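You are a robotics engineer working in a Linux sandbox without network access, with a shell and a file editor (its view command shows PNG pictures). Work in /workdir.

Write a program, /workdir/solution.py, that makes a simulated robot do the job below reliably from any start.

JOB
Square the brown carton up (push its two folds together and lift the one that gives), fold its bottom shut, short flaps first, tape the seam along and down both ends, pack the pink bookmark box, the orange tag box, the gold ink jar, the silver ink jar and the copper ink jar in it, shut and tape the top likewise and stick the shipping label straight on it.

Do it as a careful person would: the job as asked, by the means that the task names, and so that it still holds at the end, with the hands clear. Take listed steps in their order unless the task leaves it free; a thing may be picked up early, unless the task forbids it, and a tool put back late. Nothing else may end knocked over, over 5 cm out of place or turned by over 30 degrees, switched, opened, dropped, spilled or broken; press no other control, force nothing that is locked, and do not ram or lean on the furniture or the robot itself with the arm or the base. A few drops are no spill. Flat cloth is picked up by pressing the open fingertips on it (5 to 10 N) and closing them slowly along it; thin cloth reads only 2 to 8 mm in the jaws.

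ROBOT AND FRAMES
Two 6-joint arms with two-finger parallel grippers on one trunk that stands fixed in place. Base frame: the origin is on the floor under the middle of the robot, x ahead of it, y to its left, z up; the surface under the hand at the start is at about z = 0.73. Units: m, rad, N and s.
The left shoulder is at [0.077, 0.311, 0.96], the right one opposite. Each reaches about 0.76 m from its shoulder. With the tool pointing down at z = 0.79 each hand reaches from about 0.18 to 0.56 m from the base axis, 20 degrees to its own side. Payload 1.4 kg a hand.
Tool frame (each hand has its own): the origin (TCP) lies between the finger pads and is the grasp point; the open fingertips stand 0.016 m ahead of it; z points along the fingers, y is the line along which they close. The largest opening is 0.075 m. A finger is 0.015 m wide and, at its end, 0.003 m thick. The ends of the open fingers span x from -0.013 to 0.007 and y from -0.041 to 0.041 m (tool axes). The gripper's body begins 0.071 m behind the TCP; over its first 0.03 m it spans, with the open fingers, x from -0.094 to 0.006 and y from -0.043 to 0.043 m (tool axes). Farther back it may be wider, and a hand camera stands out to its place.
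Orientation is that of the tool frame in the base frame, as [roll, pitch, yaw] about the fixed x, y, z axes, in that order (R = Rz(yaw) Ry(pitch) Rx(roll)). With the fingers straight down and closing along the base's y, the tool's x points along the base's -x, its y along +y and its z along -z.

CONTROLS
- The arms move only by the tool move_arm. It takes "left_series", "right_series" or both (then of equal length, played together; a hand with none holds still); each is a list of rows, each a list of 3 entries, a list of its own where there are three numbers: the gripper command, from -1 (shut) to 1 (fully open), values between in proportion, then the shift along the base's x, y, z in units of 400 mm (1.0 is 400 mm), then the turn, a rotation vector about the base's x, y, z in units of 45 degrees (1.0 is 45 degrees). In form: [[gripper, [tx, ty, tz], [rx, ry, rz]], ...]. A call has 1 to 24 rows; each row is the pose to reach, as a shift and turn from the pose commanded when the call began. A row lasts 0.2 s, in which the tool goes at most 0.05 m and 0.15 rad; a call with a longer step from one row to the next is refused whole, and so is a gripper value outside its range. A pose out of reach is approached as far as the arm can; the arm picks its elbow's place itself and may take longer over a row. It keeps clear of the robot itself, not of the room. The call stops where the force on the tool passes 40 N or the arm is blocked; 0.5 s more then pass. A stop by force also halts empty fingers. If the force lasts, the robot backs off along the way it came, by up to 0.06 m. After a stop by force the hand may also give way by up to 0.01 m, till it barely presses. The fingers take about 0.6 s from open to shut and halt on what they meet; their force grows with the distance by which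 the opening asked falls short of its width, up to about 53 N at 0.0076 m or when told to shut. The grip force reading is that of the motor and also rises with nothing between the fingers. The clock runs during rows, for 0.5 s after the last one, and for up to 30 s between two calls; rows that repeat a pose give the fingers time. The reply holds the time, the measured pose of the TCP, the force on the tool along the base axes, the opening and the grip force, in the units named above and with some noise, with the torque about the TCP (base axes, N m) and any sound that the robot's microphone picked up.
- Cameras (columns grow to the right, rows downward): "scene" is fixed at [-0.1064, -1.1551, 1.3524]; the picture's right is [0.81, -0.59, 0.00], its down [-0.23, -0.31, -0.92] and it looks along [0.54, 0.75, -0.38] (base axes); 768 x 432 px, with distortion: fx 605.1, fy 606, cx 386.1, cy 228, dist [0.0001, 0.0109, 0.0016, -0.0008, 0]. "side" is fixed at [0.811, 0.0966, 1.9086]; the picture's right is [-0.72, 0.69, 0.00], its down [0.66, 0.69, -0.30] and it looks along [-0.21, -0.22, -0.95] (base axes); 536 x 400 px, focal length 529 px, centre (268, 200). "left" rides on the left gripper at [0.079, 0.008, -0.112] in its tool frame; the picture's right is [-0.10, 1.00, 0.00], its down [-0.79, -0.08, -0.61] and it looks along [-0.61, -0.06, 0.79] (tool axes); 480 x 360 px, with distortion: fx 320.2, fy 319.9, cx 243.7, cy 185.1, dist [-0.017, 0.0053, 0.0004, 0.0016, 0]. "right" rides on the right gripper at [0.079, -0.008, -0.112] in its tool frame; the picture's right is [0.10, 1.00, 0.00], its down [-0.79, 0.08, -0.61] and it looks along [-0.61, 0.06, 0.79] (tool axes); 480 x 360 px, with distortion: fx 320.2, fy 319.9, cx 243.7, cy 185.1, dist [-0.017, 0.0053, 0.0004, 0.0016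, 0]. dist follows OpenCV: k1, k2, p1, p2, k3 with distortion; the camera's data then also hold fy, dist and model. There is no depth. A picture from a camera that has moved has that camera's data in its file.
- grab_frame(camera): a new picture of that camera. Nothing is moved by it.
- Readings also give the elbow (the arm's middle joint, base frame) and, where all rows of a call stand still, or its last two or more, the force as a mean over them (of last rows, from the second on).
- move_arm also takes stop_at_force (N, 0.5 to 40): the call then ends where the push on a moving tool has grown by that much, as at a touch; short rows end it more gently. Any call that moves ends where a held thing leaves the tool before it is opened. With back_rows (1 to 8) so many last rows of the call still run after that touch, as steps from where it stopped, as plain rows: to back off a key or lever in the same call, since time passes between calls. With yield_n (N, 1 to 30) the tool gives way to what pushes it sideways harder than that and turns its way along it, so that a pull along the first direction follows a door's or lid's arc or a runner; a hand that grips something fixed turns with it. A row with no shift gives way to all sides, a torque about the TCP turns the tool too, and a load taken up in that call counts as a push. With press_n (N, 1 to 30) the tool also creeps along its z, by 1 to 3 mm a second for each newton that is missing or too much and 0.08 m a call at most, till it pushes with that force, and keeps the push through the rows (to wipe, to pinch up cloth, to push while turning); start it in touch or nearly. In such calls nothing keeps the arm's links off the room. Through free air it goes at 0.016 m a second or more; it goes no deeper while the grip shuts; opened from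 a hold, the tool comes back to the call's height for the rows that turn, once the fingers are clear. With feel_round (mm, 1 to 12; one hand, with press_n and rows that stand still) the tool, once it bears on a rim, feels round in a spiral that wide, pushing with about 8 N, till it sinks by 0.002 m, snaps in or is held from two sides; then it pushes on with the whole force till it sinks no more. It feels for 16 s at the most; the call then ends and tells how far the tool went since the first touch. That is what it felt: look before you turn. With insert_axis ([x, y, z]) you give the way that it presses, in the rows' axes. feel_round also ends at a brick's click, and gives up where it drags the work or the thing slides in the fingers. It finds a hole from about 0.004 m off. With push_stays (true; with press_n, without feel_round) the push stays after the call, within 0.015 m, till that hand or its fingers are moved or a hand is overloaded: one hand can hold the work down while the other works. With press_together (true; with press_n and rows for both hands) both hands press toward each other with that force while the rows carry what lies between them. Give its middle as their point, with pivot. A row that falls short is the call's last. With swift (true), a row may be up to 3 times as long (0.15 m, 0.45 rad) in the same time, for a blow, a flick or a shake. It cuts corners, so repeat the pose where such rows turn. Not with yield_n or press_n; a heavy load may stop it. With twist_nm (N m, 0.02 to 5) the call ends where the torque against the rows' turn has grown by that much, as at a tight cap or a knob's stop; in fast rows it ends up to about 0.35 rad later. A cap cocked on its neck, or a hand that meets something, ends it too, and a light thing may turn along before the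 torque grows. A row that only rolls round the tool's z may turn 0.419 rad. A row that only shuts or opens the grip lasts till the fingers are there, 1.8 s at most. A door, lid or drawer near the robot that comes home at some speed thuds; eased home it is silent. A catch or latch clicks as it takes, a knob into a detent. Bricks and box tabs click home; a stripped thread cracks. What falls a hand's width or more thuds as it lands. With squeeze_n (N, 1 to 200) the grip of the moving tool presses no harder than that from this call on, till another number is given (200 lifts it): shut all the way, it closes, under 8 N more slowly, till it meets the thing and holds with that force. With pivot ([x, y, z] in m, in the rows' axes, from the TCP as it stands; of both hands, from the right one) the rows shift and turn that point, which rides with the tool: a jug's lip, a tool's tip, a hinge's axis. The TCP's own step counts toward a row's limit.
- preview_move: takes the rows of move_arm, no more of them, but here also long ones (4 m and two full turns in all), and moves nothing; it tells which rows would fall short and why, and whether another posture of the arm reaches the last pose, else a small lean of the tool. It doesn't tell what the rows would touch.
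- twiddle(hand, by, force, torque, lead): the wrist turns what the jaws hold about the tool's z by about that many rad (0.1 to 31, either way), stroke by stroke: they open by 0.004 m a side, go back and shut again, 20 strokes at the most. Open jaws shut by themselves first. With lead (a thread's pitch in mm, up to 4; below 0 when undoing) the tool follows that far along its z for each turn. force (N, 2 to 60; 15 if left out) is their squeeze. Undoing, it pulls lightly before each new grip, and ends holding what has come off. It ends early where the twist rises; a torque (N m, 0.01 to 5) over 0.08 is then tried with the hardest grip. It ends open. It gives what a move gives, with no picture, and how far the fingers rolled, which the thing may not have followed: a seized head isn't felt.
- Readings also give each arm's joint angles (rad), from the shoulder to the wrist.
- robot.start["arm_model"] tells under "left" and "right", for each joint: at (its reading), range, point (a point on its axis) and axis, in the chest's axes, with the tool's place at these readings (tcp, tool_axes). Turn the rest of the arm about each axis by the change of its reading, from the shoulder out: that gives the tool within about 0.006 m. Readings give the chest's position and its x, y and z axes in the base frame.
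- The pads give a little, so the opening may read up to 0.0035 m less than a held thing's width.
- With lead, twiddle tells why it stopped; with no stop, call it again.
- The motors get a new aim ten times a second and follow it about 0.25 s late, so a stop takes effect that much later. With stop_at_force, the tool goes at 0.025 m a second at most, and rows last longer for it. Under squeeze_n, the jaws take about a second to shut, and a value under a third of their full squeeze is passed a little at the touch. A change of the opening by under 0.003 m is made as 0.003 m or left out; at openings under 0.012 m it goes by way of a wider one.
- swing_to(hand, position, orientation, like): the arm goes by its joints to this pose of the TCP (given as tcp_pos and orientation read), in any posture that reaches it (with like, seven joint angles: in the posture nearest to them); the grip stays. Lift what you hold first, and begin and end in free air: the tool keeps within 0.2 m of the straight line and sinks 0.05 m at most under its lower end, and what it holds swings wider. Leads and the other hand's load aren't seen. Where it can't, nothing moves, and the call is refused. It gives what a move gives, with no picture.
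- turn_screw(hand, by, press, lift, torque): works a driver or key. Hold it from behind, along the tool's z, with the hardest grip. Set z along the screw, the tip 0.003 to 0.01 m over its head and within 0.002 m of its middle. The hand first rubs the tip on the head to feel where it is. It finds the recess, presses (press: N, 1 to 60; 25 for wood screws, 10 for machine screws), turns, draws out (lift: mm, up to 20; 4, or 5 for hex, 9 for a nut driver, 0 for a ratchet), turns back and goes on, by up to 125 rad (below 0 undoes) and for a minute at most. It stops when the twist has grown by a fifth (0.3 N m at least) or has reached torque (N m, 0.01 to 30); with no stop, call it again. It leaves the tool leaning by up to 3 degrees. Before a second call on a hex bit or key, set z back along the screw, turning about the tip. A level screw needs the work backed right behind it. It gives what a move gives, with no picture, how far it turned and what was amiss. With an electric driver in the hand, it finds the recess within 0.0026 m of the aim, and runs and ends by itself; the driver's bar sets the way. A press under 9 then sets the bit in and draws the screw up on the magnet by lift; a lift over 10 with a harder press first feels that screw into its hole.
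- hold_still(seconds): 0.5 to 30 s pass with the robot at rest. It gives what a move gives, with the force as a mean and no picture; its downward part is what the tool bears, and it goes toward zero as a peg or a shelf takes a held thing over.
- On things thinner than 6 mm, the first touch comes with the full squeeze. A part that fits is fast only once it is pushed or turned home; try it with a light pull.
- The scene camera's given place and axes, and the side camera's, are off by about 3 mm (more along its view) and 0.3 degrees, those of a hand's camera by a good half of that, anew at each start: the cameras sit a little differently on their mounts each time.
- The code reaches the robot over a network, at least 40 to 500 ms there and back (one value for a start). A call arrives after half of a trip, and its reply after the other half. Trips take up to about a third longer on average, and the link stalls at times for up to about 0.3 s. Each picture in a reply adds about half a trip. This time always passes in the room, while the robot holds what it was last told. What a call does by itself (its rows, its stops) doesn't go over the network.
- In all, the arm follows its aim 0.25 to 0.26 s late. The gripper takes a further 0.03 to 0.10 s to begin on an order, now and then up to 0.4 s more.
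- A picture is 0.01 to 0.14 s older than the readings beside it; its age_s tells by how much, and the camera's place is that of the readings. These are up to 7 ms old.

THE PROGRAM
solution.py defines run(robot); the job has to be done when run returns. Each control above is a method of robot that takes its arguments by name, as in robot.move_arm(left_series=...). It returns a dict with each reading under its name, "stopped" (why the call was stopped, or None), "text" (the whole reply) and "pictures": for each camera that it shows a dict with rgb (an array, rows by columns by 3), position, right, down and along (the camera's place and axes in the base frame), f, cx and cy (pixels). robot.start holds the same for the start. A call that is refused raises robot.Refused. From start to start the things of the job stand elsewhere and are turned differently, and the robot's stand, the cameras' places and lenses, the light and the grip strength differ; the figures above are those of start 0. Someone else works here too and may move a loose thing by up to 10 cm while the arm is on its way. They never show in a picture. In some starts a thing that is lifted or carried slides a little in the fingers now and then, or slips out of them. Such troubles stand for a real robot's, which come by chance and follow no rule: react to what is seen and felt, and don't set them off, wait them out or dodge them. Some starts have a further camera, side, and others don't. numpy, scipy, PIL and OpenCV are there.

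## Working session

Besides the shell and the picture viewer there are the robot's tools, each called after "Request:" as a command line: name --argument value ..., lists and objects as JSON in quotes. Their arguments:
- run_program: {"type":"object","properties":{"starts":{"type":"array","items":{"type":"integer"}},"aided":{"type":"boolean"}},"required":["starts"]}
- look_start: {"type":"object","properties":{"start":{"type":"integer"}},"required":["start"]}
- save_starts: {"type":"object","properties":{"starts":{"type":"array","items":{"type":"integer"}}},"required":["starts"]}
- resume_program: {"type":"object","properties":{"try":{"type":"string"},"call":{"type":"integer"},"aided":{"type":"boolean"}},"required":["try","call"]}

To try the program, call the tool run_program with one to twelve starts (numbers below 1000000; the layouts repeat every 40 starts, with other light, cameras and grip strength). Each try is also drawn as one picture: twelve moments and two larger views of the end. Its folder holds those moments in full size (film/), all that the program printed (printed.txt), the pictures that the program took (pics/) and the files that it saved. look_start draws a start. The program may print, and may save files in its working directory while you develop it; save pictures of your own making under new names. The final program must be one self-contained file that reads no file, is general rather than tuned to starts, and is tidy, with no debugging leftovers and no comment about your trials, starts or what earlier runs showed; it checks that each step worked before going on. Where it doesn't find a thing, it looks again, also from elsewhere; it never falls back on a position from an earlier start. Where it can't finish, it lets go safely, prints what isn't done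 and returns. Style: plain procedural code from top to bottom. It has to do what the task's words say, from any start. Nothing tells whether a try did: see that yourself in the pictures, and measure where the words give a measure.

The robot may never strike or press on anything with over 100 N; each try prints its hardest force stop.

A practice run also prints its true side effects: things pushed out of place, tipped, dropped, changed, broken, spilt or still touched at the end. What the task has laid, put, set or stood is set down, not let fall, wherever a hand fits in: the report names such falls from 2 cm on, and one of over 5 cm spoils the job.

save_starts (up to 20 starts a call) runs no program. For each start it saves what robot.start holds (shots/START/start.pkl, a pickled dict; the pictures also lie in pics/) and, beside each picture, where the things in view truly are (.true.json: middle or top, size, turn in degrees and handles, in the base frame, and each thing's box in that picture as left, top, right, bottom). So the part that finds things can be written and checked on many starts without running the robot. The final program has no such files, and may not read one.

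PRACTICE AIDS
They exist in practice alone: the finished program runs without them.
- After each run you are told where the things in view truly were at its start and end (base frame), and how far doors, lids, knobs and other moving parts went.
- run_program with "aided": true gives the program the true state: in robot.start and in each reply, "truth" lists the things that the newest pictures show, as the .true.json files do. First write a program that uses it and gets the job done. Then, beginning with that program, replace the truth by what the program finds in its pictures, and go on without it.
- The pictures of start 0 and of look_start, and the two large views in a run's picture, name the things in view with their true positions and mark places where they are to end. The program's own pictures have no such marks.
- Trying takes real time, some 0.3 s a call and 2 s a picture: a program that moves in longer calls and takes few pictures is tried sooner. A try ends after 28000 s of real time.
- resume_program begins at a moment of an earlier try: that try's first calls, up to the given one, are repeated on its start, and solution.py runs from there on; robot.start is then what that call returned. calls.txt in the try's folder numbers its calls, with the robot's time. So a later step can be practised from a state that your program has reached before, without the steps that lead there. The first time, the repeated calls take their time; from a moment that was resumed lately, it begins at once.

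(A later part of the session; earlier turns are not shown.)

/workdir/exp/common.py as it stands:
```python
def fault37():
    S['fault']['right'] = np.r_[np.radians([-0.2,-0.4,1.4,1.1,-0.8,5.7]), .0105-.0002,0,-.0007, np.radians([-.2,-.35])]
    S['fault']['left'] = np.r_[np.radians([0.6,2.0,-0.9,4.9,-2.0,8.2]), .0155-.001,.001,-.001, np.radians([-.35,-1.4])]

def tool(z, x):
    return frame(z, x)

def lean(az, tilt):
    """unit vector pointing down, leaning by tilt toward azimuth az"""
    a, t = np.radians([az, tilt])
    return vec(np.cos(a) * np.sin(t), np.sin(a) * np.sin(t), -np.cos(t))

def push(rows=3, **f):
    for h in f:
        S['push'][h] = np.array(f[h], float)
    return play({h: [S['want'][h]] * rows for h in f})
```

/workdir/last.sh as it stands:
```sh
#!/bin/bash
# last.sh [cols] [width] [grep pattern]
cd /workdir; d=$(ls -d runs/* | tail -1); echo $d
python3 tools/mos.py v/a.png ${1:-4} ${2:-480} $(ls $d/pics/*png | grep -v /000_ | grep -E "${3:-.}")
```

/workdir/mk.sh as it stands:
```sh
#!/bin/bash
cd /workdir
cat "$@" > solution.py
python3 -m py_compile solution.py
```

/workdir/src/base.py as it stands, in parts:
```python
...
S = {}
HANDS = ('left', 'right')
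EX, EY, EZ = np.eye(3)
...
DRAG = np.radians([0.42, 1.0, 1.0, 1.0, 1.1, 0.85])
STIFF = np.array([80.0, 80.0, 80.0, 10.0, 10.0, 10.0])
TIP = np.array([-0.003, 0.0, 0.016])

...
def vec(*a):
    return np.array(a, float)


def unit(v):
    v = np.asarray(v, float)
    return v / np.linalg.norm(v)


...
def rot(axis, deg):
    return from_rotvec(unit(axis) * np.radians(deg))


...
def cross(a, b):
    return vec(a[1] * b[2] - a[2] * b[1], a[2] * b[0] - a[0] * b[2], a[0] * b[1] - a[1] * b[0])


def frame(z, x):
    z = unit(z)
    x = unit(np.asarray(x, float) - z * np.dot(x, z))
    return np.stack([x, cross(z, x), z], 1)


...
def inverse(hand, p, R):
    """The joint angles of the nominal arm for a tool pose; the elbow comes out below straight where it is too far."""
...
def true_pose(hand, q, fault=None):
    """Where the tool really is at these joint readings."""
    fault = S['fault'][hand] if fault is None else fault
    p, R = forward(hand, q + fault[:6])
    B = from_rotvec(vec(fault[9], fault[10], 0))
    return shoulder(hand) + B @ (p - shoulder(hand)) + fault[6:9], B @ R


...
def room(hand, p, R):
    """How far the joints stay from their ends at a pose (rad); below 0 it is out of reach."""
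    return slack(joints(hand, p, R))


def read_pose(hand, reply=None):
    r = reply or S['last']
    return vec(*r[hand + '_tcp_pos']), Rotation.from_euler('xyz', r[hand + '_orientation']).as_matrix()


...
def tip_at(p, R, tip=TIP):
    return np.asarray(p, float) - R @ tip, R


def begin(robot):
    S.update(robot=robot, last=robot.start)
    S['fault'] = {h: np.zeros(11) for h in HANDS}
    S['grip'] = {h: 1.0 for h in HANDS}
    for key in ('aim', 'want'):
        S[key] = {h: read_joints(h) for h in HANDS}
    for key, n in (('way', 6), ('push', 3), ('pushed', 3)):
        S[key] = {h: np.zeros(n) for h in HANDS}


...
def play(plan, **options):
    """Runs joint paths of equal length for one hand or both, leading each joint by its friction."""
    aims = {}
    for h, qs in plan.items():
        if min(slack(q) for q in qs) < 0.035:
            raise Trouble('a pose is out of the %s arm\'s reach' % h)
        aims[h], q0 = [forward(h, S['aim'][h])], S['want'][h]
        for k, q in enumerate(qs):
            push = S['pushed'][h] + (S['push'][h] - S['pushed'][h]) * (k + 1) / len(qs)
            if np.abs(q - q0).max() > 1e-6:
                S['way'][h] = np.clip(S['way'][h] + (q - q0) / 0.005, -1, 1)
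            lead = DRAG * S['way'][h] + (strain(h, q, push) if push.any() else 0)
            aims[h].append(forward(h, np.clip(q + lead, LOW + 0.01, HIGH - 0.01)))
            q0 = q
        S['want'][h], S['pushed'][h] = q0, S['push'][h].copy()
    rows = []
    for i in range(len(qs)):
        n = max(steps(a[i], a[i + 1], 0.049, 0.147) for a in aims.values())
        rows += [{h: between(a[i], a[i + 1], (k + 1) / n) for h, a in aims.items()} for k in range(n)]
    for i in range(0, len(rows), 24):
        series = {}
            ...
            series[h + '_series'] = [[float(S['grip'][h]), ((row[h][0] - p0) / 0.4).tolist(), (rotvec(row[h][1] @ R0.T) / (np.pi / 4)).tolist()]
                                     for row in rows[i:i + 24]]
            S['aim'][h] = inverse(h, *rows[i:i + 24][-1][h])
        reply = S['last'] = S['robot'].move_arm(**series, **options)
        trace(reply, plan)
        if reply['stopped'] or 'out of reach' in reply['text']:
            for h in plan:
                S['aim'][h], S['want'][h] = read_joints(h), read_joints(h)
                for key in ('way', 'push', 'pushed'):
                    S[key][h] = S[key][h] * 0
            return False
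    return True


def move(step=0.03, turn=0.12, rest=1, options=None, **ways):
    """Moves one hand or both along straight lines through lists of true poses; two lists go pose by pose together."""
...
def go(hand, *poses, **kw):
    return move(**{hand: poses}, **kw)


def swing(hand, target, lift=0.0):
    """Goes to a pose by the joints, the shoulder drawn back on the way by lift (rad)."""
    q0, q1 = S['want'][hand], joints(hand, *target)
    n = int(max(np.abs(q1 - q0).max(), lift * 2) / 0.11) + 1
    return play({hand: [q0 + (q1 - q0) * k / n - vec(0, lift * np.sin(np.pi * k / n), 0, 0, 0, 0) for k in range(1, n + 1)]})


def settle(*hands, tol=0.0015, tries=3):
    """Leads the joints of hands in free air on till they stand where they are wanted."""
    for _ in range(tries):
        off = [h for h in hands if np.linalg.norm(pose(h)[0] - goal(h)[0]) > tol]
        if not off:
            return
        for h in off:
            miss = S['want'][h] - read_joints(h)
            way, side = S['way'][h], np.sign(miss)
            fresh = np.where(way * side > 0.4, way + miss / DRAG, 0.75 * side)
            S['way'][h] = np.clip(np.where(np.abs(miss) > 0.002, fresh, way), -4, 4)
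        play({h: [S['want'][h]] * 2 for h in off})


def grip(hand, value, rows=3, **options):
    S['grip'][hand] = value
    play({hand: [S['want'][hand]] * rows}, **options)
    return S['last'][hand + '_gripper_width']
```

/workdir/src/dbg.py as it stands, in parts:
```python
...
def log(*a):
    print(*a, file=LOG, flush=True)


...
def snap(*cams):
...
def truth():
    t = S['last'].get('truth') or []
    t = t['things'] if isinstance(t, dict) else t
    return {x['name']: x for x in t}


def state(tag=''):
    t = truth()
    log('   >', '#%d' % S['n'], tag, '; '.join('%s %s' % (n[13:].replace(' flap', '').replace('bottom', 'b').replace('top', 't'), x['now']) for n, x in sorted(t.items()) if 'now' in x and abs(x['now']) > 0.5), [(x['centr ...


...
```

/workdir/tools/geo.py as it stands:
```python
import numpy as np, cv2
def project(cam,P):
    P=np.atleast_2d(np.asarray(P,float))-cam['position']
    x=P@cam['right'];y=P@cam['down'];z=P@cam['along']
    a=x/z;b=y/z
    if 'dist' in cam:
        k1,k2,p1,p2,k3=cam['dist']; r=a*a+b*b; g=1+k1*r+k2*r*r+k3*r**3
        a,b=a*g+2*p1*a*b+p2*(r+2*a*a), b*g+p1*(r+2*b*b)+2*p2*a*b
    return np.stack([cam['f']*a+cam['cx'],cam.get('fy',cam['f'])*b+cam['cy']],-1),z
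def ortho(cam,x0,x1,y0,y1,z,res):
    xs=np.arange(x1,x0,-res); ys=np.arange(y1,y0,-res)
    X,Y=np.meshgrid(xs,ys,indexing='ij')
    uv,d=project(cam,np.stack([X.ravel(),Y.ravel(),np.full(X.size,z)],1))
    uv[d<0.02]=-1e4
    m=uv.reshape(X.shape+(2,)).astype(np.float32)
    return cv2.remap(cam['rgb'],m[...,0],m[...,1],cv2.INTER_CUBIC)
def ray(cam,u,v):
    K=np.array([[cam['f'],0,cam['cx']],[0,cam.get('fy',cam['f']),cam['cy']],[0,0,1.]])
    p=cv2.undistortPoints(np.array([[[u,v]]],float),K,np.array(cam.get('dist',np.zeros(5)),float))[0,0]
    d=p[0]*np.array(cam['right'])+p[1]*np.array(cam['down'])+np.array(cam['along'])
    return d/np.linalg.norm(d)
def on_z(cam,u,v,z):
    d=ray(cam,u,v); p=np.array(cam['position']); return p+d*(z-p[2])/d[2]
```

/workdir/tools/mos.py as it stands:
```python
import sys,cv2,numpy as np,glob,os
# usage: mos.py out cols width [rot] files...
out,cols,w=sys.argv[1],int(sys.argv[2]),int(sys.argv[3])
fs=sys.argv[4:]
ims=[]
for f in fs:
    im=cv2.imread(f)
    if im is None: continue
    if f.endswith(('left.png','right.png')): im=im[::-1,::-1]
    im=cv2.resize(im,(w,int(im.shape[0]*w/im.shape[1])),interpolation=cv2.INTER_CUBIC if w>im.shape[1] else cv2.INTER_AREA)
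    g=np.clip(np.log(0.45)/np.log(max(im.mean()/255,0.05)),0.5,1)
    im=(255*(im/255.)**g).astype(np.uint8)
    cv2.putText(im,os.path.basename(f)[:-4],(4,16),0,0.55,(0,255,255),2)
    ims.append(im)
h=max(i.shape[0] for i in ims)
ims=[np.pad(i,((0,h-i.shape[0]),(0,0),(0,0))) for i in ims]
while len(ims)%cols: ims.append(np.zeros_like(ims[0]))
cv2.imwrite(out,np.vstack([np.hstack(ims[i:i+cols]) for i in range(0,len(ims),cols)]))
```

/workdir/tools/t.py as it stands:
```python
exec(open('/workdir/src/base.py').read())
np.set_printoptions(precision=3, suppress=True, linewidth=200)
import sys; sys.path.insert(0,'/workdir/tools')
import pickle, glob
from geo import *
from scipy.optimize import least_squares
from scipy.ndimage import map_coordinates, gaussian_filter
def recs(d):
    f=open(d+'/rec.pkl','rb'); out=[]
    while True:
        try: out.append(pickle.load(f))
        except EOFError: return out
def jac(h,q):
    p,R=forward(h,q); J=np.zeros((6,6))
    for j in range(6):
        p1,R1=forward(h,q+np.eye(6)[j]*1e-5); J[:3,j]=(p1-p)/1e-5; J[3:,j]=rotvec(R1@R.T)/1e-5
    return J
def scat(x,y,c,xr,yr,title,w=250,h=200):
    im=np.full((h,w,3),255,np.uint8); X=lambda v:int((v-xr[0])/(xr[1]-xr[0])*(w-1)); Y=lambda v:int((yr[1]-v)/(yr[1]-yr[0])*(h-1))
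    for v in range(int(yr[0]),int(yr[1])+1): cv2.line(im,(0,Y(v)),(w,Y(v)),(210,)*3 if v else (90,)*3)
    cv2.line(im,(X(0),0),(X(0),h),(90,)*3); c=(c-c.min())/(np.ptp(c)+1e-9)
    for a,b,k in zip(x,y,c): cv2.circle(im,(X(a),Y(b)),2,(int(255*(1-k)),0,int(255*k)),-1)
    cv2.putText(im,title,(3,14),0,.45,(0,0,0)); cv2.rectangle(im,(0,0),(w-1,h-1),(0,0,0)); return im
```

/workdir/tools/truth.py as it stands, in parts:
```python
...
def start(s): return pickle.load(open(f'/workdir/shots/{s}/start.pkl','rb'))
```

Request:
run_program --starts '[37]' --aided true

```text
start 37: the program ran to its end; ended at 29 s after 23 calls; force stops 0; side effects: carton is still touched; carton right is still touched; picture: runs/011_start37/film.png
truly, at the start (base frame, m): brown carton middle [0.46, -0.155, 0.732], turned -90.0 degrees; pink bookmark box middle [0.385, 0.105, 0.746], turned -90.0 degrees; brown carton inside top [0.415, -0.155, 0.808], turned -90.0 degrees; orange tag box middle [0.47, 0.105, 0.75], turned -90.0 degrees; gold ink jar middle [0.548, 0.169, 0.754], turned -90.0 degrees; silver ink jar middle [0.548, 0.105, 0.754], turned -90.0 degrees; copper ink jar middle [0.548, 0.041, 0.754], turned -90.0 degrees; shipping label middle [0.677, 0.04, 0.805], turned -90.0 degrees; brown carton left bottom flap middle [0.375, -0.12, 0.738], turned to 0.0 degrees (shut 90.0, open 0.0); brown carton front bottom flap middle [0.371, -0.155, 0.732], turned to 0.0 degrees (shut 90.0, open 0.0); brown carton left wall middle [0.46, -0.12, 0.738], turned to 2.0 degrees (shut 90.0, open 0.0); brown carton back bottom flap middle [0.371, -0.305, 0.741], turned to 0.0 degrees (shut 90.0, open 0.0); brown carton right bottom flap middle [0.375, -0.34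, 0.734], turned to -0.0 degrees (shut 90.0, open 0.0); brown carton back wall middle [0.46, -0.305, 0.741], turned to 178.0 degrees (shut 90.0, open 0.0); brown carton left top flap middle [0.545, -0.12, 0.738], turned to 0.0 degrees (shut 90.0, open 0.0); brown carton right wall middle [0.46, -0.34, 0.734], turned to 2.0 degrees (shut 90.0, open 0.0)
truly, at the end (base frame, m): brown carton middle [0.46, -0.157, 0.732], turned -90.0 degrees; pink bookmark box middle [0.385, 0.105, 0.746], turned -90.0 degrees; brown carton inside top [0.416, -0.157, 0.809], turned -90.0 degrees; orange tag box middle [0.47, 0.105, 0.75], turned -90.0 degrees; gold ink jar middle [0.548, 0.169, 0.754], turned -90.0 degrees; silver ink jar middle [0.548, 0.105, 0.754], turned -90.0 degrees; copper ink jar middle [0.548, 0.041, 0.754], turned -90.0 degrees; shipping label middle [0.677, 0.04, 0.805], turned -90.0 degrees; brown carton left wall middle [0.46, -0.122, 0.738], turned to 2.0 degrees (shut 90.0, open 0.0); brown carton right wall middle [0.461, -0.342, 0.735], turned to 2.0 degrees (shut 90.0, open 0.0); brown carton left bottom flap middle [0.375, -0.122, 0.738], turned to 0.0 degrees (shut 90.0, open 0.0); brown carton back wall middle [0.461, -0.307, 0.742], turned to 178.0 degrees (shut 90.0, open 0.0); brown carton right bottom flap middle [0.376, -0.342, 0.735], turned to -0.0 degrees (shut 90.0, open 0.0); brown carton left top flap middle [0.545, -0.121, 0.738], turned to 0.0 degrees (shut 90.0, open 0.0); brown carton front bottom flap middle [0.372, -0.157, 0.732], turned to 0.0 degrees (shut 90.0, open 0.0); order tray middle [0.465, 0.105, 0.735], turned -90.0 degrees
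truly, parts that move: brown carton left bottom flap turns from 90 (shut) to 0 (open) degrees: 0 at the start, 0 to 0 on the way, 0 at the end; brown carton front bottom flap turns from 90 (shut) to 0 (open) degrees: 0 at the start, 0 to 0 on the way, 0 at the end; brown carton left wall turns from 90 (shut) to 0 (open) degrees: 2 at the start, 2 to 2 on the way, 2 at the end; brown carton back bottom flap turns from 90 (shut) to 0 (open) degrees: 0 at the start, 0 to 0 on the way, 0 at the end; brown carton right bottom flap turns from 90 (shut) to 0 (open) degrees: -0 at the start, -0 to -0 on the way, -0 at the end; brown carton back wall turns from 90 (shut) to 0 (open) degrees: 178 at the start, 178 to 178 on the way, 178 at the end; brown carton left top flap turns from 90 (shut) to 0 (open) degrees: 0 at the start, 0 to 0 on the way, 0 at the end; brown carton right wall turns from 90 (shut) to 0 (open) degrees: 2 at the start, 2 to 2 on the way, 2 at the end
```

```bash
cd /workdir && cat $(ls -d runs/* | tail -1)/log.txt; ./last.sh 3 500
```

```text
  #1 t4 l [ 0.455 -0.022  0.851] e [-5. -2.  1.] dq [-0.5 -0.5  0.5  0.2  0.1  0.3] F [-5.  3.  0.] w0 
  #2 t9 r [ 0.458 -0.453  0.82 ] e [-2. -2. -0.] dq [-0.4 -0.3  0.5 -0.3 -0.1 -0.1] F [-5.  3. -1.] w0 
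  #3 t10 l [ 0.449 -0.108  0.894] e [-11. -83.  41.] dq [ -4.5  -0.5  -1.7 -11.2 -10.9  -3.1] F [-3.  3. -0.] w0 
  #4 t11 l [ 0.466 -0.043  0.868] e [  6. -22.  17.] dq [-0.9 -0.5 -1.5 -2.5 -1.9 -1.6] F [0. 0. 1.] w0 
  #5 t13 l [ 0.457 -0.032  0.746] e [-3. -2.  1.] dq [-0.2 -0.1 -0.1  0.5 -0.3 -0.7] F [-1. -0.  1.] w0 
  #5 t13 r [ 0.46  -0.435  0.746] e [0. 0. 1.] dq [ 0.1 -0.4  0.4 -0.2 -0.   0.4] F [ 1. -1.  3.] w0 
  #6 t14 l [ 0.462 -0.029  0.746] e [2. 1. 1.] dq [ 0.1 -0.1 -0.2  0.1  0.2 -0.1] F [-1. -1.  2.] w0 
  #7 t15 l [ 0.461 -0.03   0.746] e [1. 0. 1.] dq [ 0.1 -0.1 -0.  -0.1  0.   0.1] F [ 0. -0.  1.] w0 
  #8 t16 l [ 0.46  -0.032  0.746] e [-0. -2.  1.] dq [-0.2 -0.1 -0.1 -0.1 -0.1 -0.2] F [ 1. -0.  2.] w0 
  #9 t18 l [ 0.459 -0.032  0.734] e [-1. -2.  7.] dq [-0.2 -1.1  0.4  0.2  0.1 -0.2] F [-0.  1.  5.] w0 
  #9 t18 r [ 0.462 -0.436  0.733] e [ 2. -1.  6.] dq [ 0.1 -1.   0.3  0.  -0.   0.4] F [-0. -2.  4.] w0 
  #10 t19 l [ 0.46  -0.033  0.734] e [-0.  7.  5.] dq [ 0.6 -0.9  0.2  1.6 -0.1  0.4] F [-3.  5.  4.] w0 
  #10 t19 r [ 0.463 -0.435  0.733] e [ 2. -8.  9.] dq [-0.7 -1.2 -0.4  0.4 -0.1 -0.3] F [ 2. -6.  6.] w0 
   > #10 touch back wall 178.0; left wall 2.0; right wall 2.0 [([0.46, -0.155, 0.732], -90.0, 0)]
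  #11 t20 l [ 0.458 -0.046  0.734] e [-2. -6.  5.] dq [-0.6 -0.4 -0.5  0.5 -0.2 -0.6] F [-2.  4.  2.] w0 
  #11 t20 r [ 0.462 -0.423  0.734] e [ 2.  4. 10.] dq [ 0.  -1.5  0.9  0.2  1.6  0.3] F [ 1. -5.  2.] w0 
   > #11 4 back wall 178.0; left wall 2.0; right wall 2.0 [([0.46, -0.157, 0.732], -90.0, 0)]
  #12 t21 l [ 0.458 -0.047  0.735] e [-2. -7.  6.] dq [-0.7 -0.4 -0.5  0.4 -0.2 -0.7] F [-1.  6.  4.] w0 
  #12 t21 r [ 0.462 -0.422  0.734] e [ 2.  5. 10.] dq [ 0.1 -1.4  0.8  0.4  1.7  0.6] F [ 3. -8.  4.] w0 
   > #12 6 back wall 178.0; left wall 2.0; right wall 2.0 [([0.46, -0.157, 0.732], -90.0, 0)]
  #13 t22 l [ 0.458 -0.048  0.735] e [-2. -8.  6.] dq [-0.7 -0.4 -0.7  0.6 -0.2 -0.7] F [-2.  9.  4.] w0 
  #13 t22 r [ 0.463 -0.422  0.734] e [ 2.  5. 10.] dq [ 0.1 -1.4  1.   0.3  1.8  0.7] F [  3. -11.   2.] w0 
   > #13 8 back wall 178.0; left wall 2.0; right wall 2.0 [([0.46, -0.157, 0.732], -90.0, 0)]
  #14 t23 l [ 0.458 -0.049  0.736] e [-2. -9.  7.] dq [-0.8 -0.5 -0.6  0.3 -0.2 -0.7] F [ 0. 10.  6.] w0 
  #14 t23 r [ 0.463 -0.421  0.734] e [ 2.  6. 10.] dq [ 0.2 -1.4  1.   0.3  1.9  0.8] F [  1. -11.   4.] w0 
   > #14 10 back wall 178.0; left wall 2.0; right wall 2.0 [([0.46, -0.157, 0.732], -90.0, 0)]
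  #18 t24 l [ 0.458 -0.05   0.736] e [-2. -9.  7.] dq [-0.8 -0.4 -0.7  0.4 -0.3 -0.7] F [-4. 13.  5.] w0 
  #18 t24 r [ 0.462 -0.42   0.734] e [ 2.  7. 10.] dq [ 0.3 -1.4  1.   0.4  1.9  0.8] F [ -1. -11.   2.] w0 
   > #18 12 back wall 178.0; left wall 2.0; right wall 2.0 [([0.46, -0.157, 0.732], -90.0, 0)]
  #19 t25 l [ 0.459 -0.051  0.736] e [ -1. -10.   7.] dq [-0.9 -0.4 -0.9  0.4 -0.4 -0.7] F [-1. 15.  5.] w0 
  #19 t25 r [ 0.462 -0.419  0.733] e [ 2.  8. 10.] dq [ 0.3 -1.4  1.   0.4  2.   0.8] F [ -2. -12.   2.] w0 
   > #19 14 back wall 178.0; left wall 2.0; right wall 2.0 [([0.46, -0.157, 0.732], -90.0, 0)]
  #20 t26 l [ 0.459 -0.051  0.737] e [ -1. -11.   8.] dq [-0.9 -0.5 -0.7  0.1 -0.4 -0.7] F [-4. 18.  5.] w0 
  #20 t26 r [ 0.462 -0.419  0.733] e [ 2.  8. 10.] dq [ 0.4 -1.4  1.1  0.3  2.1  1. ] F [  0. -16.   2.] w0 
   > #20 16 back wall 178.0; left wall 2.0; right wall 2.0 [([0.46, -0.157, 0.732], -90.0, 0)]
  #21 t27 l [ 0.459 -0.052  0.737] e [ -1. -11.   8.] dq [-0.9 -0.5 -0.8  0.1 -0.4 -0.7] F [-3. 19.  5.] w0 
  #21 t27 r [ 0.463 -0.418  0.734] e [ 2.  9. 10.] dq [ 0.4 -1.3  1.   0.5  2.1  1. ] F [ -1. -17.   3.] w0 
   > #21 18 back wall 178.0; left wall 2.0; right wall 2.0 [([0.46, -0.157, 0.732], -90.0, 0)]
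  #22 t29 l [ 0.459 -0.046  0.736] e [-1. -6.  7.] dq [-0.5 -0.4 -0.8  0.9 -0.3 -0.5] F [0. 3. 3.] w0 stopped in row 2 (left hand): the arm was blocked (hand on something o
  #22 t29 r [ 0.463 -0.424  0.734] e [ 2.  4. 10.] dq [-0.1 -1.6  1.   0.2  1.7  0.9] F [-1. -2.  3.] w0 stopped in row 2 (left hand): the arm was blocked (hand on something o
runs/011_start37
```

```bash
cd /workdir && cat > exp/s1.py <<'E'
def run(robot):
    begin(robot); fault37()
    S['grip'] = {'left': -1, 'right': -1}
    RL = frame(lean(-45, 25), [-1, 0, 0])
    RR = frame(lean(90, 20), [0, 1, 0])
    swing('left', tip_at([.46, -.02, .85], RL))
    swing('right', tip_at([.46, -.45, .82], RR))
    move(left=[tip_at([.46, -.030, .745], RL)], right=[tip_at([.46, -.435, .745], RR)])
    move(left=[tip_at([.46, -.030, .731], RL)], right=[tip_at([.46, -.435, .731], RR)], step=0.003)
    face = vec(.007, 0, .016)
    move(left=[tip_at([.46, -.040, .731], RL)], right=[tip_at([.46, -.418, .733], RR, face)], step=0.003)
    state('touch')
    push(left=[0, -6, -1], right=[0, 6, 0], rows=2)
    go('right', tip_at([.46, -.418, .755], RR, face), step=0.005)
    state('lift')
    for F in (8, 10, 12, 14, 16, 18, 20, 22, 24, 26, 28, 30):
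        if not push(left=[0, -min(F, 16), -1], right=[0, F, 0], rows=2): break
        state(str(F))
        if F in (10, 18): snap('scene', 'left', 'right')
        if truth()['brown carton right wall']['now'] > 3: break
    snap('scene')
E
./mk.sh src/base.py src/dbg.py exp/common.py exp/s1.py
```

```text
(no output)
```

Request:
run_program --starts '[37]' --aided true

```text
start 37: the program ran to its end; ended at 22 s after 16 calls; force stops 0; side effects: carton is still touched; carton right is still touched; picture: runs/012_start37/film.png
truly, at the start (base frame, m): brown carton middle [0.46, -0.155, 0.732], turned -90.0 degrees; pink bookmark box middle [0.385, 0.105, 0.746], turned -90.0 degrees; brown carton inside top [0.415, -0.155, 0.808], turned -90.0 degrees; orange tag box middle [0.47, 0.105, 0.75], turned -90.0 degrees; gold ink jar middle [0.548, 0.169, 0.754], turned -90.0 degrees; silver ink jar middle [0.548, 0.105, 0.754], turned -90.0 degrees; copper ink jar middle [0.548, 0.041, 0.754], turned -90.0 degrees; shipping label middle [0.677, 0.04, 0.805], turned -90.0 degrees; brown carton left bottom flap middle [0.375, -0.12, 0.738], turned to 0.0 degrees (shut 90.0, open 0.0); brown carton front bottom flap middle [0.371, -0.155, 0.732], turned to 0.0 degrees (shut 90.0, open 0.0); brown carton left wall middle [0.46, -0.12, 0.738], turned to 2.0 degrees (shut 90.0, open 0.0); brown carton back bottom flap middle [0.371, -0.305, 0.741], turned to 0.0 degrees (shut 90.0, open 0.0); brown carton right bottom flap middle [0.375, -0.34, 0.734], turned to -0.0 degrees (shut 90.0, open 0.0); brown carton back wall middle [0.46, -0.305, 0.741], turned to 178.0 degrees (shut 90.0, open 0.0); brown carton left top flap middle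 [0.545, -0.12, 0.738], turned to 0.0 degrees (shut 90.0, open 0.0); brown carton right wall middle [0.46, -0.34, 0.734], turned to 2.0 degrees (shut 90.0, open 0.0)
truly, at the end (base frame, m): brown carton middle [0.459, -0.156, 0.737], turned -90.0 degrees; pink bookmark box middle [0.385, 0.105, 0.746], turned -90.0 degrees; brown carton inside top [0.414, -0.153, 0.813], turned -90.0 degrees; orange tag box middle [0.47, 0.105, 0.75], turned -90.0 degrees; gold ink jar middle [0.548, 0.169, 0.754], turned -90.0 degrees; silver ink jar middle [0.548, 0.105, 0.754], turned -90.0 degrees; copper ink jar middle [0.548, 0.041, 0.754], turned -90.0 degrees; shipping label middle [0.677, 0.04, 0.805], turned -90.0 degrees; brown carton left wall middle [0.459, -0.121, 0.742], turned to 2.0 degrees (shut 90.0, open 0.0); brown carton right wall middle [0.46, -0.341, 0.747], turned to 2.0 degrees (shut 90.0, open 0.0); brown carton left bottom flap middle [0.374, -0.122, 0.742], turned to 0.0 degrees (shut 90.0, open 0.0); brown carton right bottom flap middle [0.375, -0.342, 0.747], turned to -0.0 degrees (shut 90.0, open 0.0); brown carton back wall middle [0.46, -0.306, 0.752], turned to 178.0 degrees (shut 90.0, open 0.0); brown carton left top flap middle [0.544, -0.12, 0.742], turned to 0.0 degrees (shut 90.0, open 0.0); brown carton front bottom flap middle [0.37, -0.157, 0.737], turned to 0.0 degrees (shut 90.0, open 0.0); order tray middle [0.465, 0.105, 0.735], turned -90.0 degrees
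truly, parts that move: brown carton left bottom flap turns from 90 (shut) to 0 (open) degrees: 0 at the start, 0 to 0 on the way, 0 at the end; brown carton front bottom flap turns from 90 (shut) to 0 (open) degrees: 0 at the start, 0 to 0 on the way, 0 at the end; brown carton left wall turns from 90 (shut) to 0 (open) degrees: 2 at the start, 2 to 2 on the way, 2 at the end; brown carton back bottom flap turns from 90 (shut) to 0 (open) degrees: 0 at the start, 0 to 0 on the way, 0 at the end; brown carton right bottom flap turns from 90 (shut) to 0 (open) degrees: -0 at the start, -0 to -0 on the way, -0 at the end; brown carton back wall turns from 90 (shut) to 0 (open) degrees: 178 at the start, 178 to 178 on the way, 178 at the end; brown carton left top flap turns from 90 (shut) to 0 (open) degrees: 0 at the start, 0 to 0 on the way, 0 at the end; brown carton right wall turns from 90 (shut) to 0 (open) degrees: 2 at the start, 2 to 2 on the way, 2 at the end
```

```bash
cd /workdir && tail -n +7 $(ls -d runs/* | tail -1)/log.txt; ./last.sh 3 500
```

```text
  #5 t13 l [ 0.46  -0.036  0.734] e [0. 4. 3.] dq [ 0.2 -0.4 -0.3  1.4  0.5 -0. ] F [-3.  4.  2.] w0 
  #5 t13 r [ 0.462 -0.434  0.734] e [ 2. -7.  5.] dq [-0.7 -0.8  0.1 -0.4 -0.1  0.1] F [ 2. -5.  2.] w0 
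   > #5 touch back wall 178.0; left wall 2.0; right wall 2.0 [([0.46, -0.155, 0.732], -90.0, 0)]
  #6 t14 l [ 0.457 -0.047  0.736] e [-3. -7.  5.] dq [-0.9 -0.3 -0.7  0.8  0.3 -0.8] F [-2.  6.  2.] w0 
  #6 t14 r [ 0.462 -0.422  0.734] e [1. 5. 5.] dq [ 0.2 -1.   1.1 -0.5  1.2  0.3] F [-0. -5. -0.] w0 
  #7 t16 r [ 0.461 -0.422  0.744] e [ 1.  6. -7.] dq [ 0.3  0.8  0.8 -1.3  1.1  0.7] F [-0. -8. -2.] w0 
   > #7 lift back wall 178.0; left wall 2.0; right wall 2.0 [([0.459, -0.157, 0.735], -89.0, 2)]
  #8 t17 l [ 0.457 -0.048  0.736] e [-3. -8.  5.] dq [-0.9 -0.2 -0.9  0.9  0.4 -0.8] F [-2.  9.  4.] w0 
  #8 t17 r [ 0.461 -0.421  0.747] e [ 1.  6. -5.] dq [ 0.3  0.6  0.7 -0.9  1.2  0.8] F [ 1. -9. -1.] w0 
   > #8 8 back wall 178.0; left wall 2.0; right wall 2.0 [([0.459, -0.156, 0.735], -90.0, 2)]
  #9 t18 l [ 0.457 -0.048  0.736] e [-3. -8.  5.] dq [-1.  -0.3 -0.8  0.7  0.3 -0.9] F [-3. 11.  4.] w0 
  #9 t18 r [ 0.46  -0.42   0.749] e [ 0.  7. -3.] dq [ 0.4  0.3  0.7 -0.5  1.3  0.9] F [  4. -11.  -3.] w0 
   > #9 10 back wall 178.0; left wall 2.0; right wall 2.0 [([0.459, -0.156, 0.736], -90.0, 2)]
  #13 t19 l [ 0.458 -0.049  0.736] e [-3. -9.  5.] dq [-1.  -0.3 -0.8  0.6  0.3 -0.9] F [-2. 13.  4.] w0 
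  #13 t19 r [ 0.46  -0.419  0.75 ] e [ 0.  8. -2.] dq [ 0.4  0.1  0.9 -0.4  1.3  0.9] F [  1. -12.  -1.] w0 
   > #13 12 back wall 178.0; left wall 2.0; right wall 2.0 [([0.459, -0.156, 0.736], -90.0, 2)]
  #14 t20 l [ 0.458 -0.05   0.737] e [ -2. -10.   6.] dq [-1.1 -0.3 -0.9  0.5  0.3 -0.9] F [-1. 13.  4.] w0 
  #14 t20 r [ 0.46  -0.419  0.75 ] e [ 0.  8. -1.] dq [ 0.5  0.2  0.7 -0.2  1.5  0.8] F [  1. -14.  -1.] w0 
   > #14 14 back wall 178.0; left wall 2.0; right wall 2.0 [([0.459, -0.156, 0.737], -90.0, 3)]
  #15 t22 l [ 0.458 -0.046  0.736] e [-2. -6.  5.] dq [-0.7 -0.3 -0.8  1.1  0.2 -0.6] F [-0.  2.  1.] w0 stopped in row 2 (left hand): the arm was blocked (hand on something o
  #15 t22 r [ 0.46  -0.422  0.75 ] e [-0.  5. -2.] dq [ 0.1  0.2  0.7 -0.4  1.   0.7] F [-0. -2.  0.] w0 stopped in row 2 (left hand): the arm was blocked (hand on something o
runs/012_start37
```

```bash
cd /workdir && cat >> exp/common.py <<'E'
def cam_in_tool(hand):
    c = S['robot'].start['pictures'][hand]
    p, R = read_pose(hand, S['robot'].start)
    return R.T @ (vec(*c['position']) - p), R.T @ vec(*c['along'])

def view_pose(hand, target, dist, direction, off=12, prefer=None):
    """tool pose whose camera sees target along direction, off degrees from the optical axis away from the fingers"""
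    c, a = cam_in_tool(hand)
    a = rot(EY, off) @ a
    best = None
    for roll in range(0, 360, 10):
        d = unit(direction)
        W = rot(d, roll) @ frame(d, cross(d, vec(.3, .9, .1)))
        R = W @ frame(a, EX).T
        p = np.asarray(target) - d * dist - R @ c
        low = min((p + R @ v)[2] for v in (TIP, vec(-.094, .043, -.071), vec(-.094, -.043, -.071), vec(.1, 0, -.11)))
        sc = min(room(hand, p, R), .4) + min(0, low - .76) * 20 + (0.1 * R[:, 0] @ prefer if prefer is not None else 0)
        if best is None or sc > best[0]:
            best = sc, p, R
    log('view', hand, best[0])
    return best[1:]

E
cat > exp/s2.py <<'E'
def run(robot):
    begin(robot); fault37()
    S['grip'] = {'left': -1, 'right': -1}
    P = vec(.42, -.05, .88)
    Rs = [frame(lean(0, 0), [-1, 0, 0]), frame(lean(0, 0), [0, 1, 0])]
    swing('right', tip_at(P, Rs[0]))
    swing('left', view_pose('left', P + vec(0, 0, .02), .24, [0, -1, 0], off=15))
    settle('left', 'right'); snap('left')
    go('right', tip_at(P, Rs[1])); settle('right'); snap('left')
    grip('right', 1, 4); snap('left')
E
./mk.sh src/base.py src/dbg.py exp/common.py exp/s2.py
```

```text
(no output)
```

Request:
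run_program --starts '[37]'

```text
start 37: the program ran to its end; ended at 16 s after 11 calls; force stops 0; side effects: none; picture: runs/013_start37/film.png
truly, at the start (base frame, m): brown carton middle [0.46, -0.155, 0.732], turned -90.0 degrees; pink bookmark box middle [0.385, 0.105, 0.746], turned -90.0 degrees; brown carton inside top [0.415, -0.155, 0.808], turned -90.0 degrees; orange tag box middle [0.47, 0.105, 0.75], turned -90.0 degrees; gold ink jar middle [0.548, 0.169, 0.754], turned -90.0 degrees; silver ink jar middle [0.548, 0.105, 0.754], turned -90.0 degrees; copper ink jar middle [0.548, 0.041, 0.754], turned -90.0 degrees; shipping label middle [0.677, 0.04, 0.805], turned -90.0 degrees; brown carton left bottom flap middle [0.375, -0.12, 0.738], turned to 0.0 degrees (shut 90.0, open 0.0); brown carton front bottom flap middle [0.371, -0.155, 0.732], turned to 0.0 degrees (shut 90.0, open 0.0); brown carton left wall middle [0.46, -0.12, 0.738], turned to 2.0 degrees (shut 90.0, open 0.0); brown carton back bottom flap middle [0.371, -0.305, 0.741], turned to 0.0 degrees (shut 90.0, open 0.0); brown carton right bottom flap middle [0.375, -0.34, 0.734], turned to -0.0 degrees (shut 90.0, open 0.0); brown carton back wall middle [0.46, -0.305, 0.741], turned to 178.0 degrees (shut 90.0, open 0.0); brown carton left top flap middle [0.545, -0.12, 0.738], turned to 0.0 degrees (shut 90.0, open 0.0); brown carton right wall middle [0.46, -0.34, 0.734], turned to 2.0 degrees (shut 90.0, open 0.0)
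truly, at the end (base frame, m): brown carton middle [0.46, -0.155, 0.732], turned -90.0 degrees; pink bookmark box middle [0.385, 0.105, 0.746], turned -90.0 degrees; brown carton inside top [0.415, -0.155, 0.808], turned -90.0 degrees; orange tag box middle [0.47, 0.105, 0.75], turned -90.0 degrees; gold ink jar middle [0.548, 0.169, 0.754], turned -90.0 degrees; silver ink jar middle [0.548, 0.105, 0.754], turned -90.0 degrees; copper ink jar middle [0.548, 0.041, 0.754], turned -90.0 degrees; shipping label middle [0.677, 0.04, 0.805], turned -90.0 degrees; brown carton left wall middle [0.46, -0.12, 0.738], turned to 2.0 degrees (shut 90.0, open 0.0); brown carton left bottom flap middle [0.375, -0.12, 0.738], turned to 0.0 degrees (shut 90.0, open 0.0); order tray middle [0.465, 0.105, 0.735], turned -90.0 degrees; brown carton front bottom flap middle [0.371, -0.155, 0.732], turned to 0.0 degrees (shut 90.0, open 0.0); brown carton left top flap middle [0.545, -0.12, 0.738], turned to 0.0 degrees (shut 90.0, open 0.0); brown carton front top flap middle [0.549, -0.155, 0.732], turned to 0.0 degrees (shut 90.0, open 0.0); brown carton back wall middle [0.46, -0.305, 0.741], turned to 178.0 degrees (shut 90.0, open 0.0); brown carton back bottom flap middle [0.371, -0.305, 0.741], turned to 0.0 degrees (shut 90.0, open 0.0)
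truly, parts that move: brown carton left bottom flap turns from 90 (shut) to 0 (open) degrees: 0 at the start, 0 to 0 on the way, 0 at the end; brown carton front bottom flap turns from 90 (shut) to 0 (open) degrees: 0 at the start, 0 to 0 on the way, 0 at the end; brown carton left wall turns from 90 (shut) to 0 (open) degrees: 2 at the start, 2 to 2 on the way, 2 at the end; brown carton back bottom flap turns from 90 (shut) to 0 (open) degrees: 0 at the start, 0 to 0 on the way, 0 at the end; brown carton right bottom flap turns from 90 (shut) to 0 (open) degrees: -0 at the start, -0 to -0 on the way, -0 at the end; brown carton back wall turns from 90 (shut) to 0 (open) degrees: 178 at the start, 178 to 178 on the way, 178 at the end; brown carton left top flap turns from 90 (shut) to 0 (open) degrees: 0 at the start, 0 to 0 on the way, 0 at the end; brown carton right wall turns from 90 (shut) to 0 (open) degrees: 2 at the start, 2 to 2 on the way, 2 at the end
```

```bash
cd /workdir && cat $(ls -d runs/* | tail -1)/log.txt; ./last.sh 3 600
```

```text
  #1 t2 r [ 0.419 -0.052  0.88 ] e [-1. -2.  0.] dq [-0.2 -1.   1.7 -1.   0.2 -0.3] F [-4. -3. -1.] w0 
view left 0.4
  #2 t6 l [0.428 0.042 0.92 ] e [-2.  2. -3.] dq [-0.1 -0.1  0.2  0.8  1.1  0.3] F [1. 0. 0.] w0 
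  #3 t7 l [0.43  0.04  0.927] e [ 0. -0.  2.] dq [ 0.2 -0.1 -0.  -0.1 -0.9  0.2] F [-4. -0. -0.] w0 
  #3 t7 r [ 0.423 -0.049  0.88 ] e [3. 1. 0.] dq [-0.1  0.2 -0.5 -0.3  0.1 -0.1] F [-5. -4. -1.] w0 
  #4 t8 l [0.428 0.039 0.925] e [-2. -1.  1.] dq [-0.   0.1 -0.2  0.6 -0.8  0.3] F [-4. -0.  0.] w0 
  #4 t8 r [ 0.414 -0.054  0.873] e [-6. -4. -7.] dq [-0.   0.1  1.6 -0.1 -0.   0. ] F [5. 2. 0.] w0 
  #5 t9 l [0.429 0.04  0.924] e [-1.  0.  0.] dq [-0.1 -0.  -0.2  0.5  0.3 -0.2] F [2. 1. 0.] w0 
  #5 t9 r [ 0.414 -0.054  0.875] e [-5. -4. -5.] dq [ 0.1  0.1  1.2  0.3 -0.2 -0. ] F [-1. -1. -2.] w0 
  #7 t13 r [ 0.42  -0.051  0.875] e [ 0. -1. -5.] dq [ 0.   0.8 -0.2 -0.  -0.3 -0.4] F [4. 2. 1.] w0 
  #8 t14 r [ 0.42  -0.05   0.881] e [-0.  0.  1.] dq [-0.  -0.4  0.4 -0.4  0.  -0.4] F [5. 2. 1.] w0 
  #10 t16 r [ 0.419 -0.05   0.881] e [-1.  0.  1.] dq [ 0.  -0.4  0.4 -0.4  0.  -0.5] F [4. 2. 1.] w75 
runs/013_start37
```

View /workdir/v/a.png

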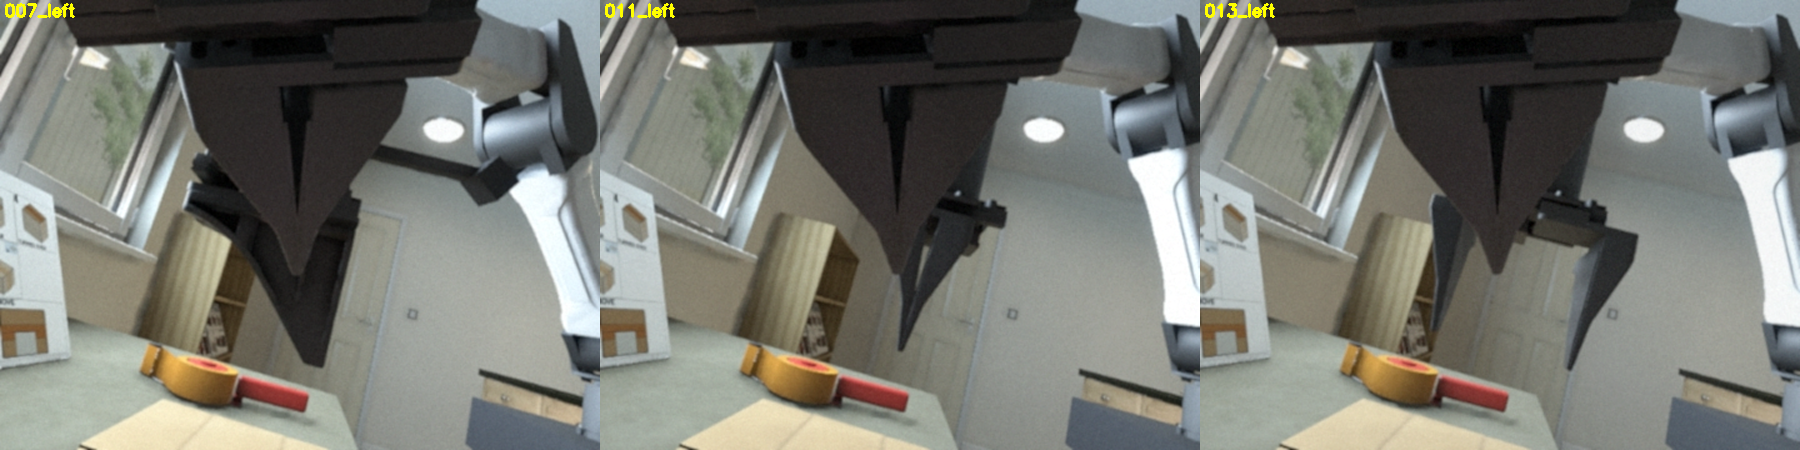

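```bash
cd /workdir && cat >> tools/t.py <<'E'
def truecam(r):
    cam,last,fault=dict(r[3]),r[4],r[6]; h=r[2]
    for k in ('position','right','down','along'): cam[k]=np.array(cam[k],float)
    if h not in HANDS: return cam
    p0,R0=read_pose(h,last); p,R=true_pose(h,inverse(h,p0,R0),fault[h]); D=R@R0.T
    for k in ('right','down','along'): cam[k]=D@cam[k]
    cam['position']=p+D@(cam['position']-p0); return cam
def plane(cam,o,u,v,ur,vr,res=0.0003,grid=0.01):
    us=np.arange(*ur,res); vs=np.arange(*vr,res); U,V=np.meshgrid(us,vs)
    uv,z=project(cam,o+U.reshape(-1,1)*u+V.reshape(-1,1)*v); m=uv.reshape(U.shape+(2,)).astype(np.float32)
    im=cv2.remap(cam['rgb'][...,::-1].copy(),m[...,0],m[...,1],cv2.INTER_CUBIC)
    im=(255*(im/255.)**.6).astype(np.uint8)
    for g in np.arange(-40,40)*grid:
        c=(0,0,255) if abs(g)<1e-6 else (0,255,255); o2=im.copy()
        cv2.line(o2,(int((g-ur[0])/res),0),(int((g-ur[0])/res),5000),c); cv2.line(o2,(0,int((g-vr[0])/res)),(5000,int((g-vr[0])/res)),c); im=cv2.addWeighted(im,.6,o2,.4,0)
    return im
E
cat > /tmp/a.py <<'E'
exec(open('/workdir/tools/t.py').read())
ims=[]
for i,r in enumerate([r for r in recs('runs/013_start37') if r[0]=='snap']):
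    p,R=true_pose('right',inverse('right',*read_pose('right',r[4])),r[6]['right'])
    ims.append(plane(truecam(r),p,R[:,0 if i==0 else 1],R[:,2],(-.1,.05) if i==0 else (-.06,.06),(-.11,.03)))
cv2.imwrite('v/a.png',np.hstack(ims))
for d in ('runs/013_start37','runs/010_start37'):
  n=0
  for r in recs(d):
    if r[0]=='move' and (d[7]=='3' or r[1]%16==5):
        h='right'; q=inverse(h,*read_pose(h,r[2])); w=np.r_[r[2][h+'_wrist_force'],r[2][h+'_torque']]
        t=jac(h,q).T@w; dd=q-r[3]['aim'][h]
        print(r[1],np.degrees(q).round(0),np.degrees(t/STIFF).round(1),np.degrees(dd).round(1))
E
python3 /tmp/a.py
```

```text
1 [33. 46. 59. 73.  1. 27.] [-0.   0.6  1.1  7.3 -0.6 -0.6] [-0.6 -2.   2.7 -0.  -0.9  0.6]
2 [33. 46. 58. 73.  1. 26.] [-0.   0.3  1.   8.1 -0.4 -0.4] [-0.6 -2.   2.5 -0.2 -0.8  0.3]
3 [33. 47. 56. 74.  1. 27.] [ 0.1  0.7  1.3  8.4 -0.2 -1. ] [-0.7 -1.8  2.  -1.   0.9 -0.7]
4 [33. 47. 58. 74.  1. 27.] [-0.4 -0.4 -0.9 -6.7 -0.8  0.2] [-0.6  0.9  0.9 -1.1  0.8 -0.6]
5 [33. 47. 58. 74.  1. 27.] [-0.2  0.5  0.4  1.  -0.8 -0.7] [-0.5  0.8  1.9 -0.7  0.6 -0.7]
7 [ 31.  33.  81.  64.   1. 115.] [-0.2 -0.4 -1.  -5.9 -0.   0.5] [-0.4  1.8 -1.2  1.   0.6 -1.2]
8 [ 31.  32.  82.  64.   1. 115.] [-0.3 -0.6 -1.4 -7.7 -0.6  0.9] [-0.4  1.5 -0.7  0.6 -0.8 -1.6]
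10 [ 31.  32.  82.  64.   1. 115.] [-0.2 -0.5 -1.  -5.  -0.3  0.5] [-0.4  1.5 -0.7  0.6 -0.8 -1.7]
5 [ 30.   3. 115.  34. -38. -10.] [ 0.2  0.3  0.2 -0.2  1.4  0.6] [ 0.3  0.8  1.  -0.9 -1.2  0.7]
21 [-11. -12. 131.  29. -29. -20.] [ 0.1  0.1  0.5  2.8  0.4 -0.1] [ 0.6 -0.4  0.6  1.2  1.4  1.3]
37 [  1. -19. 130.  37.  15.  42.] [-0.1 -0.1 -0.5 -2.5  0.2  0.4] [-0.4  0.1 -1.  -0.7  2.  -3.2]
53 [ -8. -20. 135.  29.  -3.  30.] [ 0.  -0.3 -0.6 -2.6  0.4  0.6] [ 0.5  0.8 -1.  -1.  -2.7  2.2]
69 [-18.   8. 109.  33.  22. -55.] [0.1 0.4 0.6 2.2 0.  0.6] [ 0.5  0.3  1.9  0.8 -1.7  1.3]
85 [-17. -12. 123.  39.  11. -45.] [-0.1  0.2  0.8  4.5 -0.8  0.7] [-0.6 -0.4  0.9  0.6 -0.9  0.5]
101 [ -7. -38. 138.  43.   5.  31.] [0.1 0.3 0.5 0.9 0.  0.2] [ 0.5  0.2  0.9 -1.1 -1.5  1. ]
117 [ -4.   9. 101.  68.  -2.  40.] [ 0.1  0.2  0.1 -0.6  0.2 -0. ] [ 0.2  1.2  0.4  0.2 -0.3 -0.6]
```

View /workdir/v/a.png

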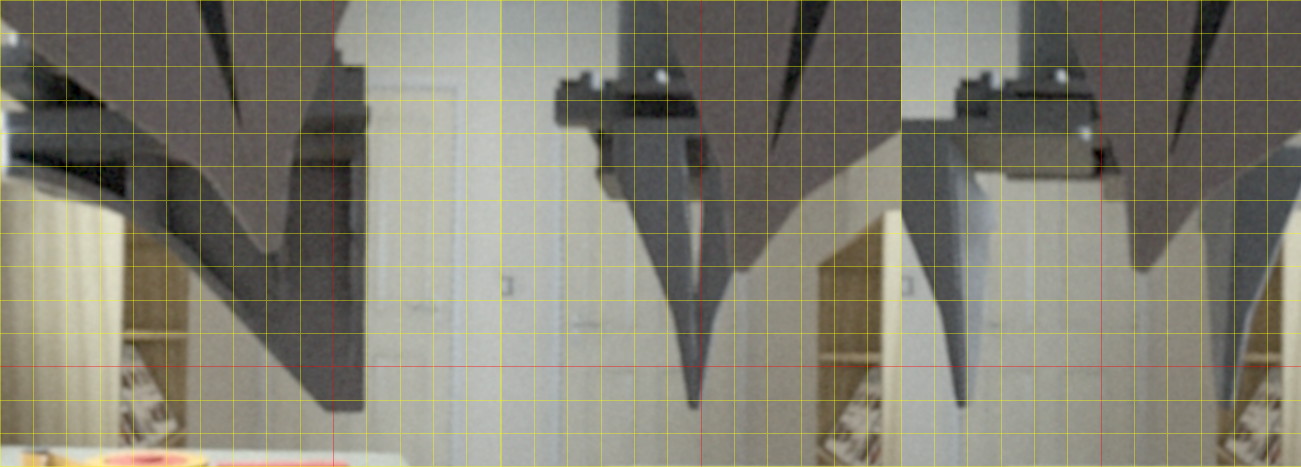

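```bash
cd /workdir && python3 - <<'E'
s=open('src/base.py').read()
s=s.replace("(('way', 6), ('push', 3), ('pushed', 3))","(('way', 6), ('trim', 6), ('push', 3), ('pushed', 3))")
s=s.replace("('way', 'push', 'pushed')","('way', 'trim', 'push', 'pushed')")
s=s.replace('''            if np.abs(q - q0).max() > 1e-6:
                S['way'][h] = np.clip(S['way'][h] + (q - q0) / 0.005, -1, 1)
            lead = DRAG * S['way'][h] + (''','''            S['way'][h] = np.clip(S['way'][h] + (q - q0) / 0.005, -1, 1)
            S['trim'][h] *= np.exp(-np.abs(q - q0).max() / 0.6)
            lead = DRAG * S['way'][h] + S['trim'][h] + (''')
s=s.replace('''            way, side = S['way'][h], np.sign(miss)
            fresh = np.where(way * side > 0.4, way + miss / DRAG, 0.75 * side)
            S['way'][h] = np.clip(np.where(np.abs(miss) > 0.002, fresh, way), -4, 4)
''','''            miss[np.abs(miss) < 0.002] = 0
            way = S['way'][h]
            S['trim'][h] = np.clip(S['trim'][h] + 0.8 * miss * np.abs(way), -0.08, 0.08)
            S['way'][h] = np.where(miss == 0, way, np.sign(miss) * np.where(way * miss > 0, 1, 0.7))
''')
s=s.replace("TIP = np.array([-0.003, 0.0, 0.016])","TIP = np.array([0.001, 0.0, 0.016])")
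open('src/base.py','w').write(s)
E
cat > exp/s1.py <<'E'
def run(robot):
    begin(robot); fault37()
    S['grip'] = {'left': -1, 'right': -1}
    RL = frame(lean(-90, 33), [-1, 0, 0])
    RR = frame(lean(90, 0), [0, 1, 0])
    X = .44
    swing('left', tip_at([X, -.02, .85], RL))
    swing('right', tip_at([X, -.45, .82], RR))
    move(left=[tip_at([X, -.034, .745], RL)], right=[tip_at([X, -.430, .745], RR)])
    settle('left', 'right')
    move(left=[tip_at([X, -.034, .729], RL)], right=[tip_at([X, -.430, .731], RR)], step=0.003)
    face = vec(.007, 0, .016)
    move(left=[tip_at([X, -.044, .729], RL)], right=[tip_at([X, -.415, .732], RR, face)], step=0.003)
    state('touch')
    push(left=[0, -6, -1], right=[0, 6, 0], rows=2)
    go('right', tip_at([X, -.415, .750], RR, face), step=0.005)
    state('lift')
    for F in (6, 10, 14):
        if not push(left=[0, -F, -1], right=[0, F, 0], rows=2): break
        for a in (0, 3, 6, 3, 0, -3, -6, -9, -6, -3):
            go('right', tip_at([X, -.415, .750], rot(EX, a) @ RR, face), step=0.005)
            state('%d %d' % (F, a))
            if truth()['brown carton right wall']['now'] > 3:
                snap('scene', 'left', 'right'); return
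    snap('scene', 'left', 'right')
E
./mk.sh src/base.py src/dbg.py exp/common.py exp/s1.py
```

```text
(no output)
```

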